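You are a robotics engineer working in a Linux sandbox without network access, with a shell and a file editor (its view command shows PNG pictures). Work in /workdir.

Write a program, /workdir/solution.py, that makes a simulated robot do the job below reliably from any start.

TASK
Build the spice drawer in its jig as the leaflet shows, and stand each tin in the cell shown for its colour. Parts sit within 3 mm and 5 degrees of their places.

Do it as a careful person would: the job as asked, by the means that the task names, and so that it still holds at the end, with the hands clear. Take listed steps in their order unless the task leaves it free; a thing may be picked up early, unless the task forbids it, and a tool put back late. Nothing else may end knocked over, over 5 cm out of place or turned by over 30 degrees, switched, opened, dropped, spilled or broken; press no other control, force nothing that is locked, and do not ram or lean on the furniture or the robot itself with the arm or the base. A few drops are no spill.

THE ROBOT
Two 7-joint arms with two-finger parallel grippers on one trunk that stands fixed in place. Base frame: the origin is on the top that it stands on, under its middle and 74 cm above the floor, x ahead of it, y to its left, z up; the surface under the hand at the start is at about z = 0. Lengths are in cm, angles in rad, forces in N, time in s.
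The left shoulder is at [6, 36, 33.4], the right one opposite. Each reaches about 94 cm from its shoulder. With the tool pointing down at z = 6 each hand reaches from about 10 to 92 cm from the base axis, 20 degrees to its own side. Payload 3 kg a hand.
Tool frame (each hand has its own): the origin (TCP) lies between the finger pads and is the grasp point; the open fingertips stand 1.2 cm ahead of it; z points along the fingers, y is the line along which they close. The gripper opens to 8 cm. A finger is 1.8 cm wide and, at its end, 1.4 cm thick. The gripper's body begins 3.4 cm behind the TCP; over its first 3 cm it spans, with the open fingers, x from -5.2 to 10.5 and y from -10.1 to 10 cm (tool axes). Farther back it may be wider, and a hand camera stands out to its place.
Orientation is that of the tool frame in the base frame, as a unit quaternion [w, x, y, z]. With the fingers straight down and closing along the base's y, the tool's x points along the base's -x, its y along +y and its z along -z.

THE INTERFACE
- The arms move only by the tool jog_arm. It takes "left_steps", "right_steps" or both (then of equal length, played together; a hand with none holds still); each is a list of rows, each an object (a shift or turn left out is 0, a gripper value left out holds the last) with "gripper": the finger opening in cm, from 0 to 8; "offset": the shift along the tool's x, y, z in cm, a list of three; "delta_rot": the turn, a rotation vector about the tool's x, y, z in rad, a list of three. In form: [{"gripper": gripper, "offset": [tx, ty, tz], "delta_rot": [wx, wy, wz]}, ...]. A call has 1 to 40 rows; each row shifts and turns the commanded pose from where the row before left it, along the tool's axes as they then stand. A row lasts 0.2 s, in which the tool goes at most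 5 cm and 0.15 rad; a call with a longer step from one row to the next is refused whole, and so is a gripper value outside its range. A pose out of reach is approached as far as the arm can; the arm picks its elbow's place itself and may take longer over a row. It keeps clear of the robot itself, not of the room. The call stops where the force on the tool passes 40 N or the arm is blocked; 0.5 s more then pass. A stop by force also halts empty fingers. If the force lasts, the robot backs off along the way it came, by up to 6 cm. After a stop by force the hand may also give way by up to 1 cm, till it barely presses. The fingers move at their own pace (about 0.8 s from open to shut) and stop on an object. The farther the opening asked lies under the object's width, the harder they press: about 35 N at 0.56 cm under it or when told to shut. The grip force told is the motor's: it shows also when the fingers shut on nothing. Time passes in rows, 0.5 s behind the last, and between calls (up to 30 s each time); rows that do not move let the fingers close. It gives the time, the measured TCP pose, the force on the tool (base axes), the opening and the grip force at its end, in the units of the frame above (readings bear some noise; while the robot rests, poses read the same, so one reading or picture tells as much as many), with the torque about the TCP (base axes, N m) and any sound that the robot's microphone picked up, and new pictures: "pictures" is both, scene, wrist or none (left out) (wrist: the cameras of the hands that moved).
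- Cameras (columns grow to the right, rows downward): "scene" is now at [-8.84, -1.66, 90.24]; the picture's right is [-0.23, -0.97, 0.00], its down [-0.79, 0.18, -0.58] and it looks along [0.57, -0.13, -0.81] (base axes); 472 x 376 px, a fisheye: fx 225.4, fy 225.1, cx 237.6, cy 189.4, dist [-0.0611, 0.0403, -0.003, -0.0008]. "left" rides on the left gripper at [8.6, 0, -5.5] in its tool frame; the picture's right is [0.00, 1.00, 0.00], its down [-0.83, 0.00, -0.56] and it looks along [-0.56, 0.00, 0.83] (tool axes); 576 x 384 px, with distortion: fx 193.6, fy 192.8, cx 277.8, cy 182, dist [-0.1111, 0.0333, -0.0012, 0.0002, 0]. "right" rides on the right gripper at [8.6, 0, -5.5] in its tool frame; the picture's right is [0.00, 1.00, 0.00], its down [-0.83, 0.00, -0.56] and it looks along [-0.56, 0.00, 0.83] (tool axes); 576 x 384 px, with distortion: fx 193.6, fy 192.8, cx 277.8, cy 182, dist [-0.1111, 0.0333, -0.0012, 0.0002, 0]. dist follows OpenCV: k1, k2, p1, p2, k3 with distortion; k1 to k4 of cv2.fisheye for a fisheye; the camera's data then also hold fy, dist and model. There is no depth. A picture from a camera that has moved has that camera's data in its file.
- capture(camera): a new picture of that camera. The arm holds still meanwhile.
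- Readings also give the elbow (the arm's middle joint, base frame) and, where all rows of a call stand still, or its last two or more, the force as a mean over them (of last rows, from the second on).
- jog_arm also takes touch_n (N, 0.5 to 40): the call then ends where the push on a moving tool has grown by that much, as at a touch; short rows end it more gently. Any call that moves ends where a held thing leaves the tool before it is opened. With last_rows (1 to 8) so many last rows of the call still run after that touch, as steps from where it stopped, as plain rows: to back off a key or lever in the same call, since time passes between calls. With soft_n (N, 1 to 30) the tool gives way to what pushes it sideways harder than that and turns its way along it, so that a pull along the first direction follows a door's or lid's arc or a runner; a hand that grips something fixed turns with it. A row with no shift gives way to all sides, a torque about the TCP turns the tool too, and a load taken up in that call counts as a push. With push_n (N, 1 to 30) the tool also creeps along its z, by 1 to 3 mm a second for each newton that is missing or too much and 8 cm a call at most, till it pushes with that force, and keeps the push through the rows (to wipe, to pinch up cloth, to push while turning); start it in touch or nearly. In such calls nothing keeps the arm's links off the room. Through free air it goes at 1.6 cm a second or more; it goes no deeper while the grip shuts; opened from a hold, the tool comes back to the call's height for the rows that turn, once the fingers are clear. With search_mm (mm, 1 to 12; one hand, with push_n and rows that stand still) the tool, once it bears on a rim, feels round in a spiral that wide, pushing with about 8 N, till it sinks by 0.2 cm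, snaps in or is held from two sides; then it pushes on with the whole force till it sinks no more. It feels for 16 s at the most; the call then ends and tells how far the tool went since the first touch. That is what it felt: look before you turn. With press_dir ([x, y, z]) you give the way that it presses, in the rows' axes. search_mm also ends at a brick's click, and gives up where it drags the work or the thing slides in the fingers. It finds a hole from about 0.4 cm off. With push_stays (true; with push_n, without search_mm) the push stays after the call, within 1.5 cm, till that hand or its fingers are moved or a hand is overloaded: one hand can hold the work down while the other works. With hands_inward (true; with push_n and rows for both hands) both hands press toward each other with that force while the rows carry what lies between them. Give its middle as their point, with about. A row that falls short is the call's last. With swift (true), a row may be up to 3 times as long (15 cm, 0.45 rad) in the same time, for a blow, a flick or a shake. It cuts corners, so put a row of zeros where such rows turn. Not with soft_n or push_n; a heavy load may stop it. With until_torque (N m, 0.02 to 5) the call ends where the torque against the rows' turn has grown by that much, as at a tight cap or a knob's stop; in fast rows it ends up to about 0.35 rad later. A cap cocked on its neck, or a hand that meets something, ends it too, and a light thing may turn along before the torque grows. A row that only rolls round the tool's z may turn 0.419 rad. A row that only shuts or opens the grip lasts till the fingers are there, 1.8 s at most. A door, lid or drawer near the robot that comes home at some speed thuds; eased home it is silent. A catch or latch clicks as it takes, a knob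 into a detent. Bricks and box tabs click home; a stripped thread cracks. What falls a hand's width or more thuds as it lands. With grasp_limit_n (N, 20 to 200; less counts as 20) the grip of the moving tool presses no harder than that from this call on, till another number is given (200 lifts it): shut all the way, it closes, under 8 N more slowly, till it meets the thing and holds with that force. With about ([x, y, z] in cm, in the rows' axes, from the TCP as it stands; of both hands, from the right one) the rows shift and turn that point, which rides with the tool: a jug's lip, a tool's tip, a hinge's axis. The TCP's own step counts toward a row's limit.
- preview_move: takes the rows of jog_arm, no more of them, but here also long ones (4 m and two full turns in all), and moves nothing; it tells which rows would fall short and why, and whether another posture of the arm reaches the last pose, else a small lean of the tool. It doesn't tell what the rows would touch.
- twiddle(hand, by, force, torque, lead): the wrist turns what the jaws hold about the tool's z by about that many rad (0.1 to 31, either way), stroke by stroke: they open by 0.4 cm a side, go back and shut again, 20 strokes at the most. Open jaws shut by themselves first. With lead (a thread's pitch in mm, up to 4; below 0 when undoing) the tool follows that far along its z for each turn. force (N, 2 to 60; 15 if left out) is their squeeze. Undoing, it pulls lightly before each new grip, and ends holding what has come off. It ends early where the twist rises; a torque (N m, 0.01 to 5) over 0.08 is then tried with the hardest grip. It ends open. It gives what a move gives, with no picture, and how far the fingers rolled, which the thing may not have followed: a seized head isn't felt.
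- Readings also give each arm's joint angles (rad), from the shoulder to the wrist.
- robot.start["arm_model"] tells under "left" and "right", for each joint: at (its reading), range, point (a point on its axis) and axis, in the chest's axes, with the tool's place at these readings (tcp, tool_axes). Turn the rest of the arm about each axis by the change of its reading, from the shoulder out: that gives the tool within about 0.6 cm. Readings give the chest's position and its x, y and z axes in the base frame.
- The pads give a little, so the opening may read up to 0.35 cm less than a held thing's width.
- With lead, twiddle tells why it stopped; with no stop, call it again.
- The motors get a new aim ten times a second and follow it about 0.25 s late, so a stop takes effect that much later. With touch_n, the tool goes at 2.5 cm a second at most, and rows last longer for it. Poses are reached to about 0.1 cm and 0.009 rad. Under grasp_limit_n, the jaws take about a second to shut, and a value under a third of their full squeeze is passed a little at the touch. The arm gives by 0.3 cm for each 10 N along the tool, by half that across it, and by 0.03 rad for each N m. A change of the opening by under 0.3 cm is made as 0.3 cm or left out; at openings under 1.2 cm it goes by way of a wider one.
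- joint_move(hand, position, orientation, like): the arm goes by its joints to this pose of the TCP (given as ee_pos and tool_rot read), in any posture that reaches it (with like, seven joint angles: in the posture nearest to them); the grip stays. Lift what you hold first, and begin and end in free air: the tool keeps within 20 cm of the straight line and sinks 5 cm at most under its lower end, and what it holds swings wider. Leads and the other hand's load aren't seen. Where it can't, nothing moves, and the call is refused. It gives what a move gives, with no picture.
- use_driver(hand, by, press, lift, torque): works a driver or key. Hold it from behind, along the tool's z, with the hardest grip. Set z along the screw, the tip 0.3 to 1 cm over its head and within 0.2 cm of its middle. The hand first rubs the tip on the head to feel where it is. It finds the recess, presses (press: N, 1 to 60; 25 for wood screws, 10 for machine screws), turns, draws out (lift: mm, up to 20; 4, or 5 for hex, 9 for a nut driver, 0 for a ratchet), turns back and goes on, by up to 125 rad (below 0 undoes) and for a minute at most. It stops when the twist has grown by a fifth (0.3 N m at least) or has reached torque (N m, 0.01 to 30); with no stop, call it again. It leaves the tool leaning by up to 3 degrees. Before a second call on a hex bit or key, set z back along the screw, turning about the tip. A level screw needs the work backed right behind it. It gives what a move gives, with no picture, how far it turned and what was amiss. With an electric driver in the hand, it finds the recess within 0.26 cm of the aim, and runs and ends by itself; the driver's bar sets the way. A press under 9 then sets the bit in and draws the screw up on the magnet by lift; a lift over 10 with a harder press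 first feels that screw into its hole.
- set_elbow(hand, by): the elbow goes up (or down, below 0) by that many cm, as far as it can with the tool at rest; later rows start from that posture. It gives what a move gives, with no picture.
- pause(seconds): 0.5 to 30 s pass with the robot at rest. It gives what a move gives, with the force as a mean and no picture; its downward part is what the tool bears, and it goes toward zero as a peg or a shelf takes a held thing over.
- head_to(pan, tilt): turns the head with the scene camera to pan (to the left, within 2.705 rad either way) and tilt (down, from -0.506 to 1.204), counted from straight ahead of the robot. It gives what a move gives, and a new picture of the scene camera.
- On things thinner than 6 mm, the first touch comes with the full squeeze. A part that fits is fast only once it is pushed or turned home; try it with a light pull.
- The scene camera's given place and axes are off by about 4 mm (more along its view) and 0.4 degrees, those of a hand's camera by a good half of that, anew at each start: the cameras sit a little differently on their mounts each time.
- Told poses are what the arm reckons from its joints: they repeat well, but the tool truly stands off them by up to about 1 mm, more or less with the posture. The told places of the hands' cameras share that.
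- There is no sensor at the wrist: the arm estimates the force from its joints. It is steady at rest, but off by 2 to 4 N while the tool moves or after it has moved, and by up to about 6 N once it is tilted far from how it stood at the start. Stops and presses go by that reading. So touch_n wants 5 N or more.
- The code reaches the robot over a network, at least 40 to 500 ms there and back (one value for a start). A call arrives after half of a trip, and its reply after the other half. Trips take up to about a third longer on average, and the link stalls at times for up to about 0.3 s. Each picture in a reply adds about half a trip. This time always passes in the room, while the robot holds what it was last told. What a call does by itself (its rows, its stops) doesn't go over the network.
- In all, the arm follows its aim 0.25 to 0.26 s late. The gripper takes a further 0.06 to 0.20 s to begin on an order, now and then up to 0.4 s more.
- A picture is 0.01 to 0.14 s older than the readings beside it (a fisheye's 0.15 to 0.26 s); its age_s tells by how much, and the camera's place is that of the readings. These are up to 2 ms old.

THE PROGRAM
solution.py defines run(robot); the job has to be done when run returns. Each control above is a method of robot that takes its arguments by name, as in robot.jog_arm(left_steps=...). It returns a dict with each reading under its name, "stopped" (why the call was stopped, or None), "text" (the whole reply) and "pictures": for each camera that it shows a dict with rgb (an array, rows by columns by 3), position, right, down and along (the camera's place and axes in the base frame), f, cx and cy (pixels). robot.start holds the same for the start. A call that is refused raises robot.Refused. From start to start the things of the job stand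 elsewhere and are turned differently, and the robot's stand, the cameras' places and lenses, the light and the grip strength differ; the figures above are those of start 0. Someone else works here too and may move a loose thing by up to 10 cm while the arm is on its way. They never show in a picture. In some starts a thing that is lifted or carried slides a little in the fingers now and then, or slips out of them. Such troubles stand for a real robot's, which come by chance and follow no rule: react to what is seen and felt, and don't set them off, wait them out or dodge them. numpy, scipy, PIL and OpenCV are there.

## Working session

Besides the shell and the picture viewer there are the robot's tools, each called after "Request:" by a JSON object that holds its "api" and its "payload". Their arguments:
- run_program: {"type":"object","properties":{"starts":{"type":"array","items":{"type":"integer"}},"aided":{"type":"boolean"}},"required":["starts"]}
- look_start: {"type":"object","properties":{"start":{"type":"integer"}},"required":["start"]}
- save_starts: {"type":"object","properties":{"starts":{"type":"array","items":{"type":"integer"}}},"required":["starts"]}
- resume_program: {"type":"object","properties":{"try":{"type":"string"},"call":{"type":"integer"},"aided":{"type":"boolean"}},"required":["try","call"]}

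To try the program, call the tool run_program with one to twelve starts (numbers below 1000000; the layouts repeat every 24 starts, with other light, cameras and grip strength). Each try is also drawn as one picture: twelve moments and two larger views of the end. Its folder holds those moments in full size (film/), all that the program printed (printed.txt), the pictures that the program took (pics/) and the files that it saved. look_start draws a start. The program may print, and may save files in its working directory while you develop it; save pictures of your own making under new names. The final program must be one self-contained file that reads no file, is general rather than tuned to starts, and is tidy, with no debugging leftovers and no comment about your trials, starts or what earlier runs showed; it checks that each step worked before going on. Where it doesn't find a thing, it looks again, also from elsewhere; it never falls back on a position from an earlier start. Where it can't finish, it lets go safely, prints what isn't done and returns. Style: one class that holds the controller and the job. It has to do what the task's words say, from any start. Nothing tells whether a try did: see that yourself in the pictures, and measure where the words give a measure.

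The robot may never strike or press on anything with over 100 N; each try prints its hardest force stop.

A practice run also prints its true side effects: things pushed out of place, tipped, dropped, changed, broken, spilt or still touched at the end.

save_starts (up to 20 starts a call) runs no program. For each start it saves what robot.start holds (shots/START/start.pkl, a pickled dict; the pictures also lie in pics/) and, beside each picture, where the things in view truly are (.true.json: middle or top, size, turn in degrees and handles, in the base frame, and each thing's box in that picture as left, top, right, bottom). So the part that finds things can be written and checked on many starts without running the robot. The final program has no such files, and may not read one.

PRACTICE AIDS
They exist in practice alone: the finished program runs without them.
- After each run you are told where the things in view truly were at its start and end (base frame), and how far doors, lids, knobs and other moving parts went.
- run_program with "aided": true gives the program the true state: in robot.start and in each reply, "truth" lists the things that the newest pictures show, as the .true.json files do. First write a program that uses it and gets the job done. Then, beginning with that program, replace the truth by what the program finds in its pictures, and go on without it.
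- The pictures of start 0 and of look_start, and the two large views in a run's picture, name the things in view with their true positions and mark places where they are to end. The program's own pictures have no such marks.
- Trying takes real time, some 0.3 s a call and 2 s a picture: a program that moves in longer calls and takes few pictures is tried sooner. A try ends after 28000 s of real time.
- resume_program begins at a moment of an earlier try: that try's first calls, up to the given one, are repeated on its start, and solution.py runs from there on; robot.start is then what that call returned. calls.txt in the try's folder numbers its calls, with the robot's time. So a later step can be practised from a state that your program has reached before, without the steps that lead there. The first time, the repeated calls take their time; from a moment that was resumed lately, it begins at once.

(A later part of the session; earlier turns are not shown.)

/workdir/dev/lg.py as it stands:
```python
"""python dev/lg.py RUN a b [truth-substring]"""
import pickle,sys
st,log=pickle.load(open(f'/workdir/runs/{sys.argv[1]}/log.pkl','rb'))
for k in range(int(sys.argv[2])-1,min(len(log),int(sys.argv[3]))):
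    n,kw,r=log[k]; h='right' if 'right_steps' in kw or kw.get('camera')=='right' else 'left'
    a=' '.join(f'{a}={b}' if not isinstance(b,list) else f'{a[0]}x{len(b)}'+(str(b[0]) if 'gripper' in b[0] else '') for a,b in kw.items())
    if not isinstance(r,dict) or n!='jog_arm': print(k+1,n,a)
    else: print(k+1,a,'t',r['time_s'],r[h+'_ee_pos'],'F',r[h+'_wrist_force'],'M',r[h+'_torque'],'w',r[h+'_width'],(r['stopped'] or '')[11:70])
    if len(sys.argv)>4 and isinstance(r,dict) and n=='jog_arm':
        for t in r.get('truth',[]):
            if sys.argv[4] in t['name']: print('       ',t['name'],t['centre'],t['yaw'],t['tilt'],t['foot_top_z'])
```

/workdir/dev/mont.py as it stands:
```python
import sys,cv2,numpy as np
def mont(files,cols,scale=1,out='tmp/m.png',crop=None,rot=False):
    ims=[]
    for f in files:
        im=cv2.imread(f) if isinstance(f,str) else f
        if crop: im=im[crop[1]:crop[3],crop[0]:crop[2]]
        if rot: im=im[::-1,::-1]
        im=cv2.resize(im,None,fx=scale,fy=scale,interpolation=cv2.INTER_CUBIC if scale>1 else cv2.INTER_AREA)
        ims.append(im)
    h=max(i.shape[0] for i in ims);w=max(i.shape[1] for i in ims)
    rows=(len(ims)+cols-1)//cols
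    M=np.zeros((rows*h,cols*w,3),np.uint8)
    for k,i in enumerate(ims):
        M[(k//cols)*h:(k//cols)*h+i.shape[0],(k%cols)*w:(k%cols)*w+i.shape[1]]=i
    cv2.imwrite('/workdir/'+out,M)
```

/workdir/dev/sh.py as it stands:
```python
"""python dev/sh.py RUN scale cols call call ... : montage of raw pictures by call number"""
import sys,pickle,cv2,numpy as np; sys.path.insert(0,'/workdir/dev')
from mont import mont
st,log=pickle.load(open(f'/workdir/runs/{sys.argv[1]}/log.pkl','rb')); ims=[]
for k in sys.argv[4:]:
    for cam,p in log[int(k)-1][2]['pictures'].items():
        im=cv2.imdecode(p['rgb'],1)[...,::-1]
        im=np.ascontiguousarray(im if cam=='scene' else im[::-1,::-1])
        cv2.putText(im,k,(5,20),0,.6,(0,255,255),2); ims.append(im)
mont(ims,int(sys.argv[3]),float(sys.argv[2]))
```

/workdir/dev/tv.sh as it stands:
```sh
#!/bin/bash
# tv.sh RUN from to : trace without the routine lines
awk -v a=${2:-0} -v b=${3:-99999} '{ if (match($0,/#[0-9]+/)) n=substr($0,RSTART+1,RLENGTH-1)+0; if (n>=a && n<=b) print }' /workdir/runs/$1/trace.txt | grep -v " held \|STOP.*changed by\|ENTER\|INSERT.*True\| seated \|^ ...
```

```bash
cd /workdir; dev/tv.sh 029_start49 50 60; dev/tv.sh 029_start49 200 230;  dev/tv.sh 029_start49 400 700; echo; dev/tv.sh 029_start58 485 760 | grep -v preview
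```

```text
#54 TROUBLE not all tins are found merit 0.00
#212 == rear long racked [37.62 39.68 0.63] [-0.05 -0.02 -0. 0.07 -0. 0.09] share 0.93 
 #222 slip False [0.35 0.1 0.03] tcp [41.32 7.23 10.25] !!
 #222 INSERT rear long (0, 0) False
#222 TROUBLE the rear long does not go into its slots merit 0.00
 #229 PUT BACK [37.61 39.75 0.63] 
#407 == short 4 racked [31.04 50.78 0.63] [0.02 -0.05 0.01 0.3 -0. -0.12] share 0.79 
#412 TROUBLE the short 4 has slipped out of the fingers merit 0.00
#425 MATCH short 4 [30.99 50.72] merit 0.00 [30.99 50.71 10.02] yaw -0 tilt 0 
#438 MATCH short 4 [24.99 55.72] merit 0.00 [30.99 50.71 10.02] yaw -0 tilt 0 
#451 MATCH short 4 [30.99 30.72] merit 0.79 [32.16 50.79 2.56] yaw 1 tilt 3 
#464 MATCH short 4 [32.16 50.79] merit 0.00 [30.99 50.71 10.02] yaw -0 tilt 0 
#477 MATCH short 4 [30.99 70.72] merit 0.00 [30.99 50.71 10.02] yaw -0 tilt 0 
#490 MATCH short 4 [12.99 50.72] merit 0.00 [30.99 50.71 10.02] yaw -0 tilt 0 
#503 MATCH short 4 [44.99 50.72] merit 0.00 [30.99 50.71 10.02] yaw -0 tilt 0 
#516 MATCH short 4 [16.99 20.72] merit 0.25 [50. 19.62 6.24] yaw -64 tilt 74 
#529 MATCH short 4 [40.99 12.72] merit 0.42 [41.45 -6.67 5.58] yaw 0 tilt 2 
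#544 MATCH short 4 [41.45 -6.67] merit 0.42 [33.22 31.97 8.5] yaw 106 tilt 74 
#544 TROUBLE the short 4 is not found merit 0.32
#559 MATCH short 4 [30.99 50.72] merit 0.00 [30.99 50.71 10.02] yaw -0 tilt 0 
#572 MATCH short 4 [24.99 55.72] merit 0.00 [30.99 50.71 10.02] yaw -0 tilt 0 
#585 MATCH short 4 [30.99 30.72] merit 0.79 [32.14 50.75 2.53] yaw 1 tilt 3 
#598 MATCH short 4 [32.14 50.75] merit 0.00 [30.99 50.71 10.02] yaw -0 tilt 0 
#611 MATCH short 4 [30.99 70.72] merit 0.00 [30.99 50.71 10.02] yaw -0 tilt 0 
#624 MATCH short 4 [12.99 50.72] merit 0.00 [30.99 50.71 10.02] yaw -0 tilt 0 
#637 MATCH short 4 [44.99 50.72] merit 0.00 [30.99 50.71 10.02] yaw -0 tilt 0 
#650 MATCH short 4 [16.99 20.72] merit 0.33 [53.74 20.02 7.25] yaw -29 tilt 64 
#663 MATCH short 4 [53.74 20.02] merit 0.28 [57.54 17.13 2.53] yaw 63 tilt 123 
#676 MATCH short 4 [40.99 12.72] merit 0.40 [41.44 -6.76 5.42] yaw 1 tilt 3 
#691 MATCH short 4 [41.44 -6.76] merit 0.42 [33.71 29.04 7.49] yaw 56 tilt 82 
#691 TROUBLE the short 4 is not found merit 0.38
Not done: short 4, tin1, tin for cell 2, tin for cell 3, tin for cell 4, tin for cell 5, tin for cell 6, tin for cell 7, tin for cell 8, tin for cell 9, tin for cell 10.

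#489 PLAN tin4 [53.98 -35.24 -0.] right [48. 0.02 6.6 0.51 0. -0.] open 5.6 strain 0.00 1
 #490 tin right [53.92 -35.39 0.02] moved [-0.07 -0.15] merit 0.55 inJ 
 #493 took right w 3.67 tool in thing [-0.03 0. 6.65 0. 314.16 0.]
#495 TROUBLE the tin4 has slipped out of the fingers merit 0.55
#508 MATCH tin4 [54.32 -30.78] merit 0.71 [50.57 -30.03 2.23] yaw 126 tilt 90 
#511 PLAN tin4 [52.59 -32.83 2.22] right [46.12 0.09 2.78 -1.04 -0.35 -0.17] open 6.4 strain 0.08 2
 #514 took right w 4.49 tool in thing [0.6 0. 1.34 0. -122.08 0.]
 #517 over [25.74 -31. -0.16] [20.48 0.25 9.2 0.1 -0.35 0.]
#522 TROUBLE the tin4 lies on the table and may have rolled merit 0.50
#535 MATCH tin4 [27.14 -30.57] merit 0.69 [24.33 -32.78 2.17] yaw -159 tilt 90 
#538 PLAN tin4 [27.55 -31.54 2.16] right [20.74 0.19 2.73 0.17 -0.35 0.] open 6.4 strain 0.57 1
 #541 took right w 4.46 tool in thing [0.6 0. 1.35 0. -122.08 0.]
#542 TROUBLE the tin4 has slipped out of the fingers merit 0.40
#555 MATCH tin4 [27.54 -31.5] merit 0.67 [24.41 -32.8 2.15] yaw -160 tilt 89 
#561 PLAN tin4 [27.64 -31.59 2.11] left [71.05 -1.28 2.69 1.64 -0.36 0.] open 6.4 strain 0.51 2
 #564 took left w 4.46 tool in thing [0.55 0. 1.24 0. -122.08 0.]
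 #567 over [23.76 -21. -0.14] [59.79 -1.27 9.18 1.09 -0.35 0.]
#572 TROUBLE the tin4 lies on the table and may have rolled merit 0.40
#575 TROUBLE the left hand does not get to its goal merit 0.40
#590 MATCH tin4 [25.27 -21.32] merit 0.66 [21.82 -20.55 2.13] yaw 176 tilt 90 
#596 PLAN tin4 [25.22 -21.16 2.11] left [59.03 -1.29 2.69 1.11 -0.36 0.] open 6.4 strain 0.51 1
 #599 took left w 4.46 tool in thing [0.57 0. 2.8 0. -122.08 0.]
#600 TROUBLE the tin4 has slipped out of the fingers merit 0.41
#627 MATCH tin4 [25.21 -21.12] merit 0.66 [22.28 -21. 2.17] yaw 171 tilt 91 
#632 PLAN tin4 [25.69 -21.55 2.23] left [59.57 -1.28 2.74 1.12 -0.33 0.] open 6.4 strain 0.52 2
 #635 took left w 4.51 tool in thing [0.59 0. 2.78 0. -122.08 0.]
 #674 over [23.73 -33. -0.16] [71.38 -1.32 9.38 1.14 -0.35 -0.01]
#679 TROUBLE the tin4 lies on the table and may have rolled merit 0.37
#715 TROUBLE the left hand finds no way merit 0.37
#751 TROUBLE the left hand finds no way merit 0.37
```

```bash
cd /workdir && python dev/lg.py 029_start49 405 430 | grep -v preview; python dev/sh.py 029_start49 1 2 416 419 422 425
```

```text
406 lx5 t 719.3 [33.21, 50.81, 8.19] F [-0.8, 0.8, 1.0] M [-0.16, -0.03, -0.01] w 2.05 
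407 capture camera=left
408 lx1 t 720.8 [33.19, 50.78, 5.91] F [-0.9, -0.6, 1.6] M [0.01, -0.02, -0.08] w 2.05 
409 lx5 touch_n=10 t 722.6 [33.22, 50.7, 3.59] F [-0.6, 0.4, 1.7] M [-0.29, -0.25, 0.06] w 2.05 
410 lx1{'gripper': 0.0} t 723.9 [33.21, 50.71, 3.58] F [-0.6, 0.9, 1.5] M [-0.33, -0.26, 0.07] w 0.53 
411 capture camera=left
412 lx6 t 726.2 [33.16, 50.7, 11.17] F [-0.6, -0.2, 1.1] M [-0.15, -0.14, -0.04] w 0.0 row 6 (left hand): the held thing left the tool; the comman
413 lx1{'gripper': 0.0} t 727.1 [33.17, 50.7, 11.16] F [-0.3, -0.5, 1.0] M [-0.13, -0.1, -0.04] w 0.0 
415 lx11 t 730.2 [36.43, 40.68, 21.02] F [-0.6, -0.8, 0.4] M [0.02, 0.0, -0.02] w 0.0 
416 capture camera=left
418 lx6 t 732.8 [30.16, 55.16, 21.02] F [0.2, -1.5, 0.2] M [0.13, -0.1, 0.11] w 0.0 
419 capture camera=left
421 lx7 t 735.5 [30.62, 67.62, 21.05] F [-2.1, -0.9, -0.5] M [-0.13, -0.08, 0.29] w 0.0 
422 capture camera=left
424 lx7 t 738.1 [42.83, 51.32, 21.01] F [-1.5, -0.3, -1.2] M [-0.12, 0.05, 0.17] w 0.0 
425 capture camera=left
426 lx1{'gripper': 0.0} t 740.3 [42.83, 51.3, 21.01] F [-1.0, -0.2, -1.0] M [-0.15, 0.08, 0.16] w 0.0 
428 lx6 t 742.5 [34.05, 48.73, 20.93] F [-1.9, -2.1, 0.8] M [0.27, -0.2, 0.05] w 0.0 
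429 capture camera=left
```

```bash
cd /workdir && python dev/lg.py 029_start58 490 496; python dev/lg.py 029_start58 536 543 | grep -v preview; python dev/lg.py 029_start58 566 602 | grep -v "preview\|capture"; dev/tv.sh 029_start58 570 600 | grep preview; dev/tv.sh 029_start58 674 716 | grep preview | cut -c1-110 | head -40; python dev/lg.py 029_start58 672 681 | grep -v preview
```

```text
490 capture camera=right
491 rx1 t 899.3 [53.87, -35.41, 8.9] F [0.6, -1.3, 0.1] M [0.27, 0.31, -0.14] w 5.62 
492 rx5 touch_n=10 t 901.1 [53.91, -35.43, 6.63] F [0.6, 0.5, 2.2] M [0.04, 0.18, -0.23] w 5.62 
493 rx1{'gripper': 0.0} t 903.0 [53.91, -35.43, 6.65] F [0.5, 0.5, 2.2] M [0.03, 0.19, -0.22] w 3.67 
494 preview_move rx16
495 rx15 t 905.0 [54.29, -30.77, 16.55] F [1.5, -1.3, 0.0] M [0.32, 0.28, -0.28] w 0.0 row 5 (right hand): the held thing left the tool; the comma
496 rx1{'gripper': 0.0} t 906.0 [54.3, -30.74, 16.54] F [1.3, -1.4, -0.3] M [0.35, 0.22, -0.2] w 0.0 
537 rx1{'gripper': 6.3999999999999995} t 985.1 [45.77, -31.48, 21.11] F [-0.6, 1.5, -0.2] M [-0.2, 0.08, 0.04] w 6.43 
538 rx9 t 987.7 [26.27, -32.02, 7.79] F [0.5, 0.1, 0.8] M [0.13, 0.13, 0.03] w 6.43 
539 rx1 t 988.8 [26.43, -31.96, 4.94] F [1.4, 1.6, -0.4] M [-0.04, 0.34, 0.06] w 6.43 
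540 rx5 touch_n=10 t 990.6 [26.28, -31.98, 2.76] F [0.1, 0.4, 1.5] M [0.07, 0.13, 0.01] w 6.43 
541 rx1{'gripper': 0.0} t 992.5 [26.27, -31.97, 2.76] F [0.1, 0.5, 1.5] M [0.07, 0.14, 0.02] w 4.46 
542 rx9 t 994.4 [26.28, -31.98, 6.33] F [1.2, -0.8, -0.8] M [0.15, 0.23, -0.36] w 1.34 row 7 (right hand): the held thing left the tool; the comma
543 rx1{'gripper': 0.0} t 995.4 [26.3, -31.96, 6.31] F [1.3, -0.8, -0.8] M [0.15, 0.21, -0.34] w 0.0 
567 lx11 t 1046.3 [23.96, -21.02, 9.18] F [0.7, -0.1, -1.0] M [-0.06, -0.06, 0.21] w 4.46 
568 lx2 t 1047.5 [23.99, -21.08, 8.74] F [0.2, 0.0, -0.9] M [-0.03, -0.14, 0.27] w 4.46 
569 lx10 touch_n=10 t 1050.4 [24.0, -21.11, 3.92] F [-0.6, 0.2, 0.7] M [-0.1, -0.29, 0.07] w 4.46 
570 lx11 touch_n=7 t 1053.1 [24.05, -21.1, 2.64] F [0.2, -0.4, 1.4] M [-0.29, -0.12, 0.12] w 4.46 row 10 (left hand): the force on the tool changed by as muc
571 lx1{'gripper': 6.3999999999999995} t 1054.6 [24.0, -21.0, 2.64] F [0.0, -0.1, -0.3] M [-0.28, -0.11, 0.1] w 6.36 
572 lx4 t 1056.2 [24.02, -20.97, 7.6] F [1.1, -0.2, -1.0] M [-0.06, -0.01, -0.04] w 6.36 
574 lx40 t 1060.4 [23.94, -20.91, 30.64] F [-0.5, -1.3, -0.6] M [-0.11, -0.17, 0.03] w 6.36 
575 lx2 t 1061.6 [23.03, -18.88, 31.1] F [0.2, -1.2, 1.1] M [0.12, -0.19, -0.04] w 6.36 
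577 lx35 t 1069.8 [29.8, 61.98, 35.19] F [0.6, -1.0, 2.2] M [-0.07, 0.04, 0.01] w 6.36 
578 rx1{'gripper': 0.0} t 1070.8 [30.1, -61.98, 34.89] F [1.0, 0.2, 0.3] M [-0.04, 0.17, -0.22] w 0.0 
580 rx12 t 1074.4 [35.64, -27.7, 20.98] F [1.4, -2.1, 0.1] M [0.42, 0.21, -0.24] w 0.0 
583 rx7 t 1077.4 [27.7, -14.17, 21.07] F [1.2, -1.1, -0.9] M [0.2, 0.35, -0.02] w 0.0 
586 rx7 t 1080.4 [26.58, -1.73, 21.08] F [1.2, -1.8, 0.0] M [0.34, 0.21, -0.21] w 0.0 
589 rx7 t 1083.5 [40.82, -16.43, 20.96] F [-0.9, -0.6, 0.0] M [0.0, 0.14, -0.04] w 0.0 
592 rx20 t 1098.9 [29.88, -61.96, 34.91] F [1.0, 1.6, 0.2] M [0.0, 0.4, -0.12] w 0.0 
594 lx1{'gripper': 6.3999999999999995} t 1100.3 [29.8, 61.98, 35.19] F [1.2, -0.2, 2.0] M [-0.17, 0.1, 0.0] w 6.36 
595 lx38 t 1108.9 [22.56, -20.55, 7.41] F [0.5, 0.6, -0.1] M [-0.32, -0.02, 0.23] w 6.36 
596 lx1 t 1109.9 [22.51, -20.71, 7.78] F [-0.1, 0.1, -0.1] M [-0.33, -0.02, 0.16] w 6.36 
597 lx1 t 1110.9 [22.48, -20.66, 4.9] F [1.0, 0.2, 0.5] M [-0.16, -0.1, 0.01] w 6.36 
598 lx5 touch_n=10 t 1112.7 [22.5, -20.63, 2.74] F [0.1, -1.1, -0.2] M [0.06, -0.19, 0.07] w 6.36 
599 lx1{'gripper': 0.0} t 1114.6 [22.47, -20.65, 2.7] F [1.1, -0.9, 0.7] M [0.03, -0.17, 0.05] w 4.46 
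600 lx9 t 1116.5 [22.45, -20.63, 5.93] F [0.7, 0.6, -0.4] M [-0.3, -0.2, 0.09] w 1.92 row 6 (left hand): the held thing left the tool; the comman
 #680 preview row 2: the arm would meet the other arm; short by 0.8 cm and 0.0 rad; 
 #681 preview row 2: the arm would meet the other arm; short by 4.4 cm and 0.0 rad; 
 #682 preview row 2: the arm would meet the other arm; short by 4.4 cm and 0.0 rad; 
 #683 preview row 2: the arm would meet the other arm; short by 4.4 cm and 0.0 rad; 
 #684 preview row 2: the arm would meet the other arm; short by 4.8 cm and 0.0 rad; 
 #685 preview row 2: the arm would meet the other arm; short by 1.1 cm and 0.0 rad; 
 #686 preview row 2: the arm would meet the other arm; short by 1.1 cm and 0.0 rad; 
 #687 preview row 2: the arm would meet the other arm; short by 1.1 cm and 0.0 rad; 
 #688 preview row 2: the arm would meet the other arm; short by 4.3 cm and 0.0 rad; 
 #689 preview row 2: the arm would meet the other arm; short by 0.7 cm and 0.0 rad; 
 #690 preview row 2: the arm would meet the other arm; short by 0.7 cm and 0.0 rad; 
 #691 preview row 2: the arm would meet the other arm; short by 0.7 cm and 0.0 rad; 
 #692 preview row 2: the arm would meet the other arm; short by 2.0 cm and 0.0 rad; 
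 #693 preview row 3: the arm would meet the other arm; short by 5.4 cm and 0.0 rad; 
 #694 preview row 3: the arm would meet the other arm; short by 5.4 cm and 0.0 rad; 
 #695 preview row 3: the arm would meet the other arm; short by 5.4 cm and 0.0 rad; 
 #696 preview row 3: the arm would meet the other arm; short by 5.8 cm and 0.0 rad; 
 #697 preview row 2: the arm would meet the other arm; short by 2.2 cm and 0.0 rad; 
 #698 preview row 2: the arm would meet the other arm; short by 2.2 cm and 0.0 rad; 
 #699 preview row 2: the arm would meet the other arm; short by 2.2 cm and 0.0 rad; 
 #700 preview row 2: the arm would meet the other arm; short by 2.7 cm and 0.0 rad; 
 #701 preview row 3: the arm would meet the other arm; short by 6.6 cm and 0.0 rad; 
 #702 preview row 3: the arm would meet the other arm; short by 6.6 cm and 0.0 rad; 
 #703 preview row 3: the arm would meet the other arm; short by 6.6 cm and 0.0 rad; 
 #704 preview row 4: the arm would meet the other arm; short by 0.8 cm and 0.0 rad; 
 #705 preview row 5: the arm would meet the other arm; short by 4.1 cm and 0.0 rad; 
 #706 preview row 4: the arm would meet the other arm; short by 0.8 cm and 0.0 rad; 
 #707 preview row 4: the arm would meet the other arm; short by 0.8 cm and 0.0 rad; 
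 #708 preview row 5: the arm would meet the other arm; short by 4.7 cm and 0.0 rad; 
 #709 preview row 4: the arm would meet the other arm; short by 1.2 cm and 0.0 rad; 
 #710 preview row 5: the arm would meet the other arm; short by 4.7 cm and 0.0 rad; 
 #711 preview row 5: the arm would meet the other arm; short by 4.7 cm and 0.0 rad; 
 #712 preview row 4: the arm would meet the other arm; short by 2.0 cm and 0.0 rad; 
 #713 preview row 5: the arm would meet the other arm; short by 5.9 cm and 0.0 rad; 
 #714 preview row 4: the arm would meet the other arm; short by 2.0 cm and 0.0 rad; 
 #715 preview row 4: the arm would meet the other arm; short by 2.0 cm and 0.0 rad; 
 #716 preview row 2: the arm would meet the other arm; short by 0.8 cm and 0.0 rad; 
674 lx9 t 1193.0 [23.9, -33.09, 9.38] F [0.4, -1.2, 0.2] M [-0.02, -0.18, -0.02] w 4.51 
675 lx3 t 1194.4 [24.03, -33.0, 8.66] F [0.7, -1.3, 0.0] M [-0.09, -0.28, 0.04] w 4.51 
676 lx10 touch_n=10 t 1197.2 [23.87, -32.95, 3.92] F [0.5, 0.2, 0.0] M [-0.21, -0.08, 0.0] w 4.51 
677 lx11 touch_n=7 t 1200.0 [24.0, -33.03, 2.77] F [0.8, 0.5, 0.8] M [-0.12, 0.05, 0.11] w 4.49 row 10 (left hand): the force on the tool changed by as muc
678 lx1{'gripper': 6.3999999999999995} t 1201.2 [24.01, -33.03, 2.76] F [1.1, 0.2, 0.3] M [-0.14, 0.08, 0.09] w 6.38 
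679 lx4 t 1202.8 [23.96, -32.92, 7.78] F [0.2, -0.4, -0.6] M [-0.03, -0.11, -0.04] w 6.38 
```

```bash
cd /workdir && sed -n 1,300p src/b_vision.py
```

```text
# ---------------------------------------------------------------- shapes, and frames that carry them

def within(points, boxes):
    p = points[..., None, :]
    return ((p > boxes[:, :, 0]) & (p < boxes[:, :, 1])).all(-1).any(-1)


def merged_blocks(full, planes):
    """A few boxes that cover the full cells of a grid."""
    left, blocks = full.copy(), []
    while left.any():
        low = np.argwhere(left)[0]
        high = low + 1
        for a in range(3):
            while high[a] < full.shape[a] and full[tuple(map(slice, low, high + np.eye(3, dtype=int)[a]))].all():
                high[a] += 1
        left[tuple(map(slice, low, high))] = False
        blocks.append([(planes[a][low[a]], planes[a][high[a]]) for a in range(3)])
    return np.array(blocks)


def make_shape(solids, cuts=(), vague=(), spacing=0.2):
    """Boxes (x0, x1, y0, y1, z0, z1) less some cuts: the solid blocks, and points along the edges.

    Tiny edges, and those inside the vague boxes, are only roughly known and are left out."""
    solids, cuts, vague = (np.sort(np.array(b, float).reshape(-1, 3, 2)) for b in (solids, cuts, vague))
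    planes = [np.unique(np.r_[solids, cuts][:, a].round(3)) for a in range(3)]
    centres = np.stack(np.meshgrid(*[(p[1:] + p[:-1]) / 2 for p in planes], indexing='ij'), -1)
    full = within(centres, solids) & ~within(centres, cuts)
    points, axes, lines = [], [], []
    for a in range(3):
        b, c = (a + 1) % 3, (a + 2) % 3
        cells = np.pad(full, 1).transpose(a, b, c)[1:-1]
        corner = cells[:, 1:, 1:] ^ cells[:, :-1, 1:] ^ cells[:, 1:, :-1] ^ cells[:, :-1, :-1]
        for j, k in zip(*np.nonzero(corner.any(0))):
            for low, high in planes[a][np.flatnonzero(np.diff(np.r_[0, corner[:, j, k], 0]))].reshape(-1, 2):
                p = np.empty((max(3, int((high - low) / spacing) - 1), 3))
                p[:, a] = np.linspace(low, high, len(p) + 2)[1:-1]
                p[:, b], p[:, c] = planes[b][j], planes[c][k]
                p = p[~within(p, vague) & (high - low > 0.2)]
                points.append(p)
                axes.append(np.tile(np.eye(3)[a], (len(p), 1)))
                lines.append(np.full(len(p), len(lines)))
    points, axes, lines = map(np.concatenate, (points, axes, lines))
    return Record(blocks=merged_blocks(full, planes), points=points, axes=axes, lines=lines)


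def crosswise(shape):
    """The shape without the edges that run along its x."""
    keep = np.abs(shape.axes[:, 0]) < 0.9
    return Record(blocks=shape.blocks, points=shape.points[keep], axes=shape.axes[keep], lines=shape.lines[keep])


def make_play(sigma=0.0):
    """How far a frame stands off its supposed pose (shift, turn), and how far it may."""
    return Record(off=np.zeros(6), sigma=np.zeros(6) + sigma)


def make_frame(local, parent=None, play=None, shape=None):
    return Record(local=local, parent=parent, play=play or make_play(), shape=shape)


def relative(frame):
    return frame.local @ pose(frame.play.off[:3], frame.play.off[3:])


def world(frame):
    return world(frame.parent) @ relative(frame) if frame.parent else relative(frame)


def rebase(frame, sigma=None):
    """Take the frame's present pose as its supposed one."""
    frame.local, frame.play.off = relative(frame), np.zeros(6)
    if sigma is not None:
        frame.play.sigma = np.zeros(6) + sigma


def chain(frame):
    return [frame] + chain(frame.parent) if frame else []


def meets(body, eye, points):
    """On the way from the eye (0) to each point (1) and on: where the body is met."""
    back = inverse(world(body))
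    eye = carry(back, eye)
    rates, first = 1 / ((carry(back, points) - eye).T.copy() + 1e-9), np.full(len(points), np.inf)
    for low, high in (body.shape.blocks + [0.01, -0.01] - eye[:, None]).transpose(0, 2, 1)[..., None]:
        a, b = low * rates, high * rates
        enter, leave = np.minimum(a, b).max(0), np.maximum(a, b).min(0)
        first = np.where((enter < leave) & (leave > 0) & (enter < first), enter, first)
    return first


# ---------------------------------------------------------------- pictures

def told_pose(picture):
    T = pose(picture['position'])
    T[:3, :3] = Rotation.from_matrix(np.c_[picture['right'], picture['down'], picture['along']]).as_matrix()
    return T


def make_view(picture, camera, tool=None):
    """A picture with its camera's frame, the bodies to match in it, and the screens that only stand in the way."""
    return Record(rgb=picture['rgb'].astype(np.float32), camera=camera, tool=tool, bodies=[],
                  screens=[tool] if tool else [], fisheye=picture.get('model') == 'fisheye',
                  focal=np.array([picture['f'], picture.get('fy', picture['f'])]),
                  centre=np.array([picture['cx'], picture['cy']]), dist=np.array(picture['dist'], float))


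def eye_of(view):
    return world(view.camera)[:3, 3]


def project(view, points):
    x, y, z = np.moveaxis(carry(inverse(world(view.camera)), points), -1, 0)
    if view.fisheye:
        r = np.hypot(x, y) + 1e-9
        angle = np.minimum(np.arctan2(r, z), 1.5)
        gain = angle * np.polyval(np.r_[view.dist[::-1], 1], angle ** 2) / r
        return np.stack([x * gain, y * gain], -1) * view.focal + view.centre
    k1, k2, p1, p2, k3 = view.dist
    z = np.maximum(z, 0.2 * np.hypot(x, y) + 1e-6)
    x, y = x / z, y / z
    r2 = x * x + y * y
    gain = 1 + r2 * (k1 + r2 * (k2 + r2 * k3))
    return np.stack([x * gain + 2 * p1 * x * y + p2 * (r2 + 2 * x * x),
                     y * gain + 2 * p2 * x * y + p1 * (r2 + 2 * y * y)], -1) * view.focal + view.centre


def sample(image, pixels):
    """The image's values at an array of pixel places."""
    flat = pixels.reshape(-1, 2).astype(np.float32)
    grid = np.pad(flat, ((0, 1024 - len(flat) % 1024), (0, 0))).reshape(-1, 1024, 2)
    values = cv2.remap(image, grid, None, cv2.INTER_LINEAR, borderMode=cv2.BORDER_REPLICATE)
    return values.reshape(-1, image.shape[2])[:len(flat)].reshape(*pixels.shape[:-1], image.shape[2])


def in_picture(view, pixels):
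    inside = ((pixels > 4) & (pixels < np.array(view.rgb.shape[1::-1]) - 5)).all(-1)
    if view.fisheye:
        inside &= np.linalg.norm((pixels - view.centre) / view.focal, axis=-1) < 0.98
    return inside


def sees(view, points):
    seen, eye = in_picture(view, project(view, points)), eye_of(view)
    for body in view.bodies + view.screens:
        seen[seen] = meets(body, eye, points[seen]) >= 1
    return seen


def edge_normals(view, points, axes):
    """Where edge points lie in the picture, and the direction across the edge there."""
    pixels = project(view, points)
    along = project(view, points + 0.01 * axes) - pixels
    along /= np.linalg.norm(along, axis=-1, keepdims=True) + 1e-12
    return pixels, along[..., ::-1] * [1, -1]


def visible_edges(view, gap=2.5, pitch=5):
    """For each body the edge points in sight that no like edge runs close to: points, directions, line numbers."""
    found = []
    for body in view.bodies:
        T = world(body)
        points, axes = carry(T, body.shape.points), body.shape.axes @ T[:3, :3].T
        rays = points - eye_of(view)
        broadside = np.abs((rays * axes).sum(1)) < 0.96 * np.linalg.norm(rays, axis=1)
        index = np.flatnonzero(sees(view, points) & broadside)
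        found.append((index, *edge_normals(view, points[index], axes[index])))
    pixels, normals = (np.concatenate([f[i] for f in found]) for i in (1, 2))
    i, j = cKDTree(pixels).query_pairs(gap + 2.5, output_type='ndarray').T
    apart = np.abs(((pixels[j] - pixels[i]) * normals[i]).sum(1))
    close = (apart > 0.7) & (apart < gap) & (np.abs((normals[i] * normals[j]).sum(1)) > 0.9)
    alone = ~np.isin(np.arange(len(pixels)), np.r_[i[close], j[close]])
    edges = []
    for body, (index, pixels, _) in zip(view.bodies, found):
        keep, alone = alone[:len(index)], alone[len(index):]
        cells = np.c_[body.shape.lines[index], pixels // pitch][keep]
        index = index[keep][np.unique(cells, axis=0, return_index=True)[1]]
        edges.append((body.shape.points[index], body.shape.axes[index], body.shape.lines[index]))
    return edges


def snap(view, pixels, normals, reach):
    """The offset along each normal to the likeliest colour step, and how far to trust it (0 to 1)."""
    steps = np.arange(-reach - 3, reach + 3.01, 0.5)
    normals = normals[:, None, None]
    across = pixels[:, None, None] + normals * steps[:, None, None]
    strip = sample(view.rgb, across + normals[..., ::-1] * [1, -1] * np.array([[-1.5], [0], [1.5]])).mean(2)
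    slope = 2 * np.linalg.norm(gaussian_filter1d(strip, 1.6, axis=1, order=1, mode='nearest'), axis=-1)
    clear = slope / (0.025 * strip.mean((1, 2)) + 1.5)[:, None]
    peak = (slope >= np.roll(slope, 1, 1)) & (slope >= np.roll(slope, -1, 1)) & (np.abs(steps) <= reach)
    best = (peak * np.sqrt(clear) * np.exp(-(steps / reach) ** 2)).argmax(1).clip(1, len(steps) - 2)
    row = np.arange(len(pixels))
    before, top, after = (slope[row, best + k] for k in (-1, 0, 1))
    offset = steps[best] + 0.25 * ((after - before) / np.maximum(2 * top - before - after, 1e-6)).clip(-1, 1)
    return offset, peak[row, best] * ((clear[row, best] - 0.6) / 2).clip(0, 1)


def slopes_of(view, blur):
    """The picture's colour gradients, in units of what just shows as an edge."""
    image = cv2.GaussianBlur(view.rgb, (0, 0), blur)
    unit = (0.025 * cv2.GaussianBlur(image.mean(-1), (0, 0), 3) + 1.5)[..., None] * 8 / max(blur, 1)
    return [cv2.Sobel(image, cv2.CV_32F, a, 1 - a) / unit for a in (1, 0)]


def support(view, points, axes, slopes):
    """For each edge point whether the picture shows an edge there that runs its way (1) or across it (-1)."""
    pixels, normals = edge_normals(view, points, axes)
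    du, dv = (sample(s, pixels) for s in slopes)
    across = np.linalg.norm(du * normals[..., :1] + dv * normals[..., 1:], axis=-1)
    along = np.linalg.norm(du * normals[..., 1:] - dv * normals[..., :1], axis=-1)
    return in_picture(view, pixels) * (across - along) / (np.hypot(across, along) + 1)


def grid(*ranges):
    return np.stack(np.meshgrid(*ranges, indexing='ij'), -1).reshape(-1, len(ranges)).astype(float)


def span(half, step):
    return np.arange(-round(half / step), round(half / step) + 1) * step


def search(views, body, offsets, blur=1.3, handle=None, sigma=1000.0):
    """Move the body, by its own frame or one that carries it, by that one of the offsets (shift, turn) at which its
    edges show best. Offsets beyond sigma need clear evidence."""
    handle = handle or body
    T, turns = world(handle), Rotation.from_rotvec(offsets[:, 3:]).as_matrix().transpose(0, 2, 1)
    inner, total = inverse(T) @ world(body), -0.4 * np.log1p(((offsets / sigma) ** 2).sum(1))
    for view in views:
        points, axes, lines = next(e for b, e in zip(view.bodies, visible_edges(view, 1, 7)) if b is body)
        points, axes, slopes = carry(inner, points), axes @ inner[:3, :3].T, slopes_of(view, blur)
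        for part in np.array_split(np.arange(len(offsets)), 1 + len(offsets) * len(points) // 300000):
            total[part] += support(view, carry(T, points @ turns[part] + offsets[part, None, :3]),
                                   axes @ turns[part] @ T[:3, :3].T, slopes) @ np.bincount(lines)[lines] ** -0.5
    best = offsets[total.argmax()]
    rebase(handle)
    handle.local = handle.local @ pose(best[:3], best[3:])
    return total.max()


def fit(views, plays, reaches=(4, 3, 2)):
    """Adjust the plays till the bodies' edges lie on those in the views. Leaves each body's share of found edges."""
    plays = list({id(play): play for play in plays}.values())
    slots = {id(play): slice(6 * k, 6 * k + 6) for k, play in enumerate(plays)}
    prior = np.concatenate([np.maximum(play.sigma, 1e-6) for play in plays]) ** -2.0
    for reach in reaches:
        matches = []
        for view in views:
            for body, (points, axes, lines) in zip(view.bodies, visible_edges(view)):
                body.hits = []
                if len(points):
                    T = world(body)
                    pixels, normals = edge_normals(view, carry(T, points), axes @ T[:3, :3].T)
                    offset, trust = snap(view, pixels, normals, reach)
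                    crowd = 1 + np.bincount(lines)[lines] / 6
                    matches.append((view, body, points, pixels + normals * offset[:, None], normals, trust, crowd))
        for last in (False, False, True):
            H, g = np.diag(prior), -prior * np.concatenate([play.off for play in plays])
            for view, body, points, goals, normals, trust, crowd in matches:
                points = carry(world(body), points)
                pixels = project(view, points)
                miss = ((goals - pixels) * normals).sum(1)
                rate = ((project(view, points + 0.001 * np.eye(3)[:, None]) - pixels) * normals).sum(-1).T / 0.001
                J = np.zeros((len(points), len(prior)))
                for sign, frames in ((1, chain(body)), (-1, chain(view.camera))):
                    for frame in (f for f in frames if id(f.play) in slots):
                        T = world(frame)
                        J[:, slots[id(frame.play)]] += sign * np.c_[
                            rate @ T[:3, :3] @ pose(turn=-frame.play.off[3:])[:3, :3],
                            np.cross(points - T[:3, 3], rate) @ T[:3, :3]]
                weight = 2 * trust / crowd / (1 + (miss / (0.35 * reach)) ** 2)
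                H += J.T @ (J * weight[:, None])
                g += J.T @ (weight * miss)
                if last:
                    body.hits.extend((np.abs(miss) < 1.2) & (trust > 0.15))
            step = np.linalg.solve(H, g)
            for play in plays:
                play.off += step[slots[id(play)]]
    spread = np.sqrt(np.diag(np.linalg.inv(H)))
    for play in plays:
        play.error = spread[slots[id(play)]]


def found_share(*bodies):
    hits = [hit for body in bodies for hit in body.hits]
    return sum(hits) / max(len(hits), 15)


def edge_merit(views):
    """How well the edges of the views' bodies show, from 0 to 1."""
    shown = []
    for view in views:
        for body, (points, axes, _) in zip(view.bodies, visible_edges(view, 1, 3)):
            if len(points):
                T = world(body)
                offset, trust = snap(view, *edge_normals(view, carry(T, points), axes @ T[:3, :3].T), 3)
                shown.extend(np.sqrt(trust) * np.exp(-offset ** 2))
    return sum(shown) / (len(shown) + 8 * len(views))
```

```bash
cd /workdir && dev/tv.sh 029_start57 436 452; python dev/lg.py 029_start57 440 450; dev/tv.sh 029_start52 470 545 | grep -v preview; for s in 48 50 51 52 53 54 55 56 57 59; do grep INSPECT runs/029_start$s/trace.txt; done; grep -h "STOP.*limit" runs/029_start5[12]/trace.txt | cut -c1-150
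```

```text
 #439 tin right [38.22 14.14 0.77] moved [-0.01 0.08] merit 0.61 inJ [0.01 0.1] 
 #442 preview row 34: the arm would meet the other arm; short by 1.3 cm and 0.0 rad;
 #443 preview row 21: the arm would meet the other arm; short by 0.4 cm and 0.0 rad;
 #444 preview row 33: the arm would meet the other arm; short by 0.4 cm and 0.0 rad;
#446 TROUBLE the left hand does not get to its goal merit 0.61
#449 PLAN tin7 [16.48 -25.16 -0.] left [62.03 -1.4 6.89 -1.04 0.55 -0.] open 5.6 strain 0.58 3
 #450 tin left [16.56 -25.24 0.09] moved [0.09 -0.08] merit 0.51 inJ 
440 preview_move rx35
441 rx35 t 788.6 [29.78, -61.97, 35.18] F [1.6, 1.0, -0.6] M [-0.11, 0.05, -0.09] w 4.59 
442 preview_move lx36
443 preview_move lx22
444 preview_move lx36
445 lx1{'gripper': 5.6} t 791.1 [30.07, 62.05, 34.87] F [-0.1, -1.2, -0.4] M [0.17, 0.05, 0.13] w 5.55 
446 lx35 t 798.7 [16.88, -24.82, 16.91] F [-0.2, -2.2, -0.6] M [0.16, 0.0, -0.04] w 5.55 
447 preview_move lx7
448 lx1{'gripper': 5.6} t 800.8 [16.87, -24.82, 16.95] F [-0.4, -1.5, -1.4] M [0.04, 0.0, -0.02] w 5.55 
449 lx6 t 803.6 [16.51, -25.2, 11.89] F [-1.2, -0.4, -1.0] M [0.11, 0.1, 0.12] w 5.55 
450 capture camera=left
#470 PLAN tin8 [15.61 -15.46 -0.] left [52.34 -1.39 6.81 -0.53 0.3 -0.] open 5.6 strain 0.33 1
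 #471 tin left [15.73 -15.6 0.03] moved [0.12 -0.14] merit 0.57 inJ 
 #474 took left w 3.72 tool in thing [0.02 0. 6.8 0. 284.16 0.]
#476 TROUBLE the tin8 has slipped out of the fingers merit 0.57
#491 MATCH tin8 [15.78 -15.57] merit 0.76 [10.24 -15.44 2.27] yaw 178 tilt 88 
#496 PLAN tin8 [13.69 -15.57 2.17] left [51.6 -1.48 2.81 1.44 -0.38 -0.17] open 6.4 strain 0.57 2
 #499 took left w 4.5 tool in thing [0.54 0. 2.8 0. -122.08 0.]
 #503 over [41.55 -39.18 -0.07] [83.03 -1.13 9.39 -2.88 -0.36 0.01]
#508 TROUBLE the tin8 lies on the table and may have rolled merit 0.46
#525 MATCH tin8 [39.67 -36.91] merit 0.74 [42.5 -38.72 2.21] yaw -49 tilt 91 
#528 PLAN tin8 [40.28 -36.08 2.28] right [39.06 -0.14 2.14 -0.73 -0.79 0.] open 5.6 strain 0.06 1
 #531 took right w 3.69 tool in thing [-0.04 0. 6.94 0. 234.16 0.]
 #536 over [25.61 -31.07 -0.09] [20.18 0.25 13.24 2.2 0.8 -0.]
#545 PLAN tin8 [25.61 -31.07 -0.09] right [20.2 0.25 6.8 0.1 -0.55 0.] open 5.6 strain 0.33 1
#517 INSPECT 1:0.11 1:0.02 1:0.05 1:0.12 1:0.15 1:0.12 1:0.10 1:0.10 1:0.04 1:0.09
#660 INSPECT 1:0.08 1:0.11 1:0.06 1:0.11 1:0.09 1:0.05 1:0.04 1:0.06 1:0.05 1:0.08
#509 INSPECT 1:0.16 1:0.10 1:0.09 1:0.13 1:0.16 1:0.01 1:0.10 1:0.20 1:0.16 1:0.12
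#605 INSPECT 1:0.08 1:0.08 1:0.07 1:0.06 1:0.08 1:0.18 1:0.09 1:0.04 1:0.13 1:0.08
#653 INSPECT 1:0.14 1:0.06 1:0.12 1:0.06 1:0.03 1:0.03 1:0.06 1:0.06 1:0.05 1:0.02
#523 INSPECT 1:0.05 1:0.03 1:0.11 1:0.10 1:0.11 0:0.22 1:0.07 1:0.07 1:0.12 1:0.08
#647 INSPECT 1:0.15 1:0.15 1:0.09 1:0.12 1:0.10 1:0.09 1:0.05 1:0.17 1:0.09 1:0.18
#771 INSPECT 1:0.19 1:0.07 1:0.05 1:0.10 1:0.09 1:0.09 1:0.08 1:0.13 1:0.05 1:0.15
#536 INSPECT 1:0.13 1:0.09 1:0.01 1:0.08 1:0.09 1:0.16 1:0.16 1:0.17 1:0.05 1:0.17
#663 INSPECT 1:0.02 1:0.14 1:0.14 1:0.16 1:0.11 1:0.06 1:0.13 1:0.11 1:0.11 1:0.11
  #179 STOP stopped in row 7 (left hand): the force on the tool passed its limit at 40 N (the readings are from after the  [41.1, 17.07, 5.69] [-0.5, 
  #204 STOP stopped in row 6 (left hand): the force on the tool passed its limit at 40 N (the readings are from after the  [35.14, 17.11, 5.65] [-0.4,
  #82 STOP stopped in row 8 (left hand): the force on the tool passed its limit at 40 N (the readings are from after the  [38.61, 22.36, 7.25] [0.0, 2
```

```bash
cd /workdir && for s in 50 53 55 56 59; do echo == $s; dev/tv.sh 029_start$s | grep "TROUBLE\|MATCH\|PASSED\|PUT\|!!" | cut -c1-120; done
```

```text
== 50
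#279 TROUBLE the short 3 has slipped out of the fingers merit 0.00
#292 MATCH short 3 [39.7 36.71] merit 0.74 [37.91 41.57 2.21] yaw -81 tilt 90 
 #311 PASSED right 0.61 
 #323 PASSED left [44.29 9.9 27.03] pitch -0.8 
 #341 PUT BACK [32.97 46.99 0.74] 
 #373 slip False [-0.15 0.2 0.24] tcp [42.62 9.97 9.32] !!
#373 TROUBLE the short 3 does not go into its slots merit 0.60
 #380 PUT BACK [32.72 47.03 0.63] 
== 53
#174 TROUBLE the front long has slipped out of the fingers merit 0.00
#187 MATCH front long [37.57 38.3] merit 0.79 [37.52 38.36 2.4] yaw -0 tilt 0 
 #201 PUT BACK [37.69 38.29 0.62] 
#403 TROUBLE the tin2 has slipped out of the fingers merit 0.71
#416 MATCH tin2 [50.85 -20.06] merit 0.71 [49.74 -25.38 3.44] yaw -129 tilt 1 
#519 TROUBLE the tin6 has slipped out of the fingers merit 0.69
#532 MATCH tin6 [41.49 -41.27] merit 0.74 [40.71 -42.86 3.39] yaw 98 tilt 0 
#575 TROUBLE the tin8 has slipped out of the fingers merit 0.62
#590 MATCH tin8 [18.9 -9.6] merit 0.68 [17.83 -10.1 3.3] yaw -16 tilt 0 
== 55
#267 TROUBLE the short 3 has slipped out of the fingers merit 0.00
#280 MATCH short 3 [28.81 67.03] merit 0.77 [28.27 66.89 2.56] yaw 0 tilt 0 
 #294 PUT BACK [28.93 67. 0.67] 
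#438 TROUBLE the tin4 is not where it stood merit 0.14
#451 MATCH tin4 [30.52 -3.58] merit 0.63 [24.77 -1.49 3.48] yaw 127 tilt 0 
#552 TROUBLE the tin8 is not where it stood merit 0.25
#565 MATCH tin8 [38.11 27.03] merit 0.45 [38.27 27.11 4.18] yaw -41 tilt 25 
#578 MATCH tin8 [32.11 32.03] merit 0.46 [37.44 27.3 4.28] yaw -67 tilt 20 
#591 MATCH tin8 [37.44 27.3] merit 0.67 [37.84 27. 4.33] yaw -113 tilt 2 
== 56
#74 TROUBLE the left side has slipped out of the fingers merit 0.00
#87 MATCH left side [37.6 28.51] merit 0.73 [37.51 28.66 3.14] yaw -0 tilt 2 
 #101 PUT BACK [37.65 28.55 0.6] 
#110 TROUBLE the left side has slipped out of the fingers merit 0.75
#123 MATCH left side [37.74 28.49] merit 0.77 [37.66 28.61 3.13] yaw -0 tilt 1 
 #137 PUT BACK [37.64 28.55 0.6] 
#224 TROUBLE the back has slipped out of the fingers merit 0.75
#237 MATCH back [37.54 36.01] merit 0.92 [37.37 35.99 3.17] yaw -0 tilt 1 
 #251 PUT BACK [37.45 36.06 0.65] 
 #494 slip False [-0.35 0.1 0.24] tcp [37.78 15.95 4.69] !!
#494 TROUBLE the short 4 does not go into its slots merit 0.30
 #501 PUT BACK [31.43 50.71 0.66] 
#648 TROUBLE the tin6 has slipped out of the fingers merit 0.67
#661 MATCH tin6 [49.86 -26.7] merit 0.72 [52.08 -25.6 3.4] yaw -6 tilt 1 
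== 59
#300 TROUBLE the short 4 has slipped out of the fingers merit 0.00
#313 MATCH short 4 [28.93 60.79] merit 0.00 [28.94 60.77 7.14] yaw 0 tilt 0 
#326 MATCH short 4 [22.93 65.79] merit 0.00 [28.94 60.77 7.14] yaw 0 tilt 0 
#339 MATCH short 4 [28.93 40.79] merit 0.90 [29.04 60.77 2.45] yaw 0 tilt 2 
#352 MATCH short 4 [29.04 60.77] merit 0.00 [28.94 60.77 7.14] yaw 0 tilt 0 
#365 MATCH short 4 [28.93 80.79] merit 0.00 [28.94 60.77 7.14] yaw 0 tilt 0 
#378 MATCH short 4 [10.93 60.79] merit 0.00 [28.94 60.77 7.14] yaw 0 tilt 0 
#391 MATCH short 4 [42.93 60.79] merit 0.00 [28.94 60.77 7.14] yaw 0 tilt 0 
#404 MATCH short 4 [14.93 30.79] merit 0.32 [22.31 51.94 7.15] yaw -29 tilt 45 
#417 MATCH short 4 [22.31 51.94] merit 0.76 [29.19 60.56 2.42] yaw 0 tilt 5 
 #431 PUT BACK [28.91 60.85 0.61] 
```

```bash
cd /workdir && dev/tv.sh 029_start55 535 605 | grep -v preview; grep -h " tin .*inJ \[" runs/029_start*/trace.txt | sed 's/.*merit \([0-9.]*\).*/\1/' | sort -n | head -20 | tr '\n' ' '; echo; grep -h " tin .*inJ  *$" runs/029_start*/trace.txt | sed 's/.*merit \([0-9.]*\).*/\1/' | sort -n | head -12 | tr '\n' ' '; python dev/sh.py 029_start55 1 2 552 556 562 582
```

```text
 #536 tin left [38.11 32.81 0.83] moved [-0.03 -0.07] merit 0.57 inJ [-0. -0.06] 
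#539 PLAN tin8 [13.67 -1.4 0.] left [38.2 -1.37 6.81 0.67 -0.3 -0.] open 5.6 strain 0.06 1
 #540 tin left [13.62 -1.41 -0.01] moved [-0.05 -0.01] merit 0.54 inJ 
 #543 took left w 3.67 tool in thing [-0.03 0. 6.84 -0. -284.16 -0.]
 #545 over [38.11 26.87 0.79] [33.45 -0.28 14.2 -0.42 -0.3 0.01]
#552 TROUBLE the tin8 is not where it stood merit 0.25
#565 MATCH tin8 [38.11 27.03] merit 0.45 [38.27 27.11 4.18] yaw -41 tilt 25 
#578 MATCH tin8 [32.11 32.03] merit 0.46 [37.44 27.3 4.28] yaw -67 tilt 20 
#591 MATCH tin8 [37.44 27.3] merit 0.67 [37.84 27. 4.33] yaw -113 tilt 2 
#594 PLAN tin8 [37.84 27. 0.8] left [33.1 -0.28 7.4 -0.42 0. 0.] open 4.6 strain 0.17 1
 #595 tin left [37.92 26.93 0.86] moved [0.08 -0.08] merit 0.51 inJ [-0.23 -0.08] 
 #598 took left w 3.67 tool in thing [-0.02 0. 6.53 0. 314.16 0.]
 #602 tin left [38.14 26.82 0.84] moved [-0.01 -0.19] merit 0.49 inJ [-0.02 -0.18] 
#605 PLAN tin9 [57.63 -6.54 0.] left [66.92 -0.69 6.6 -0.53 0. -0.] open 5.6 strain 0.00 1
0.36 0.37 0.40 0.43 0.45 0.45 0.46 0.46 0.46 0.47 0.47 0.47 0.48 0.48 0.48 0.48 0.49 0.49 0.49 0.49 
0.42 0.46 0.48 0.48 0.48 0.51 0.51 0.51 0.52 0.52 0.54 0.54 
```

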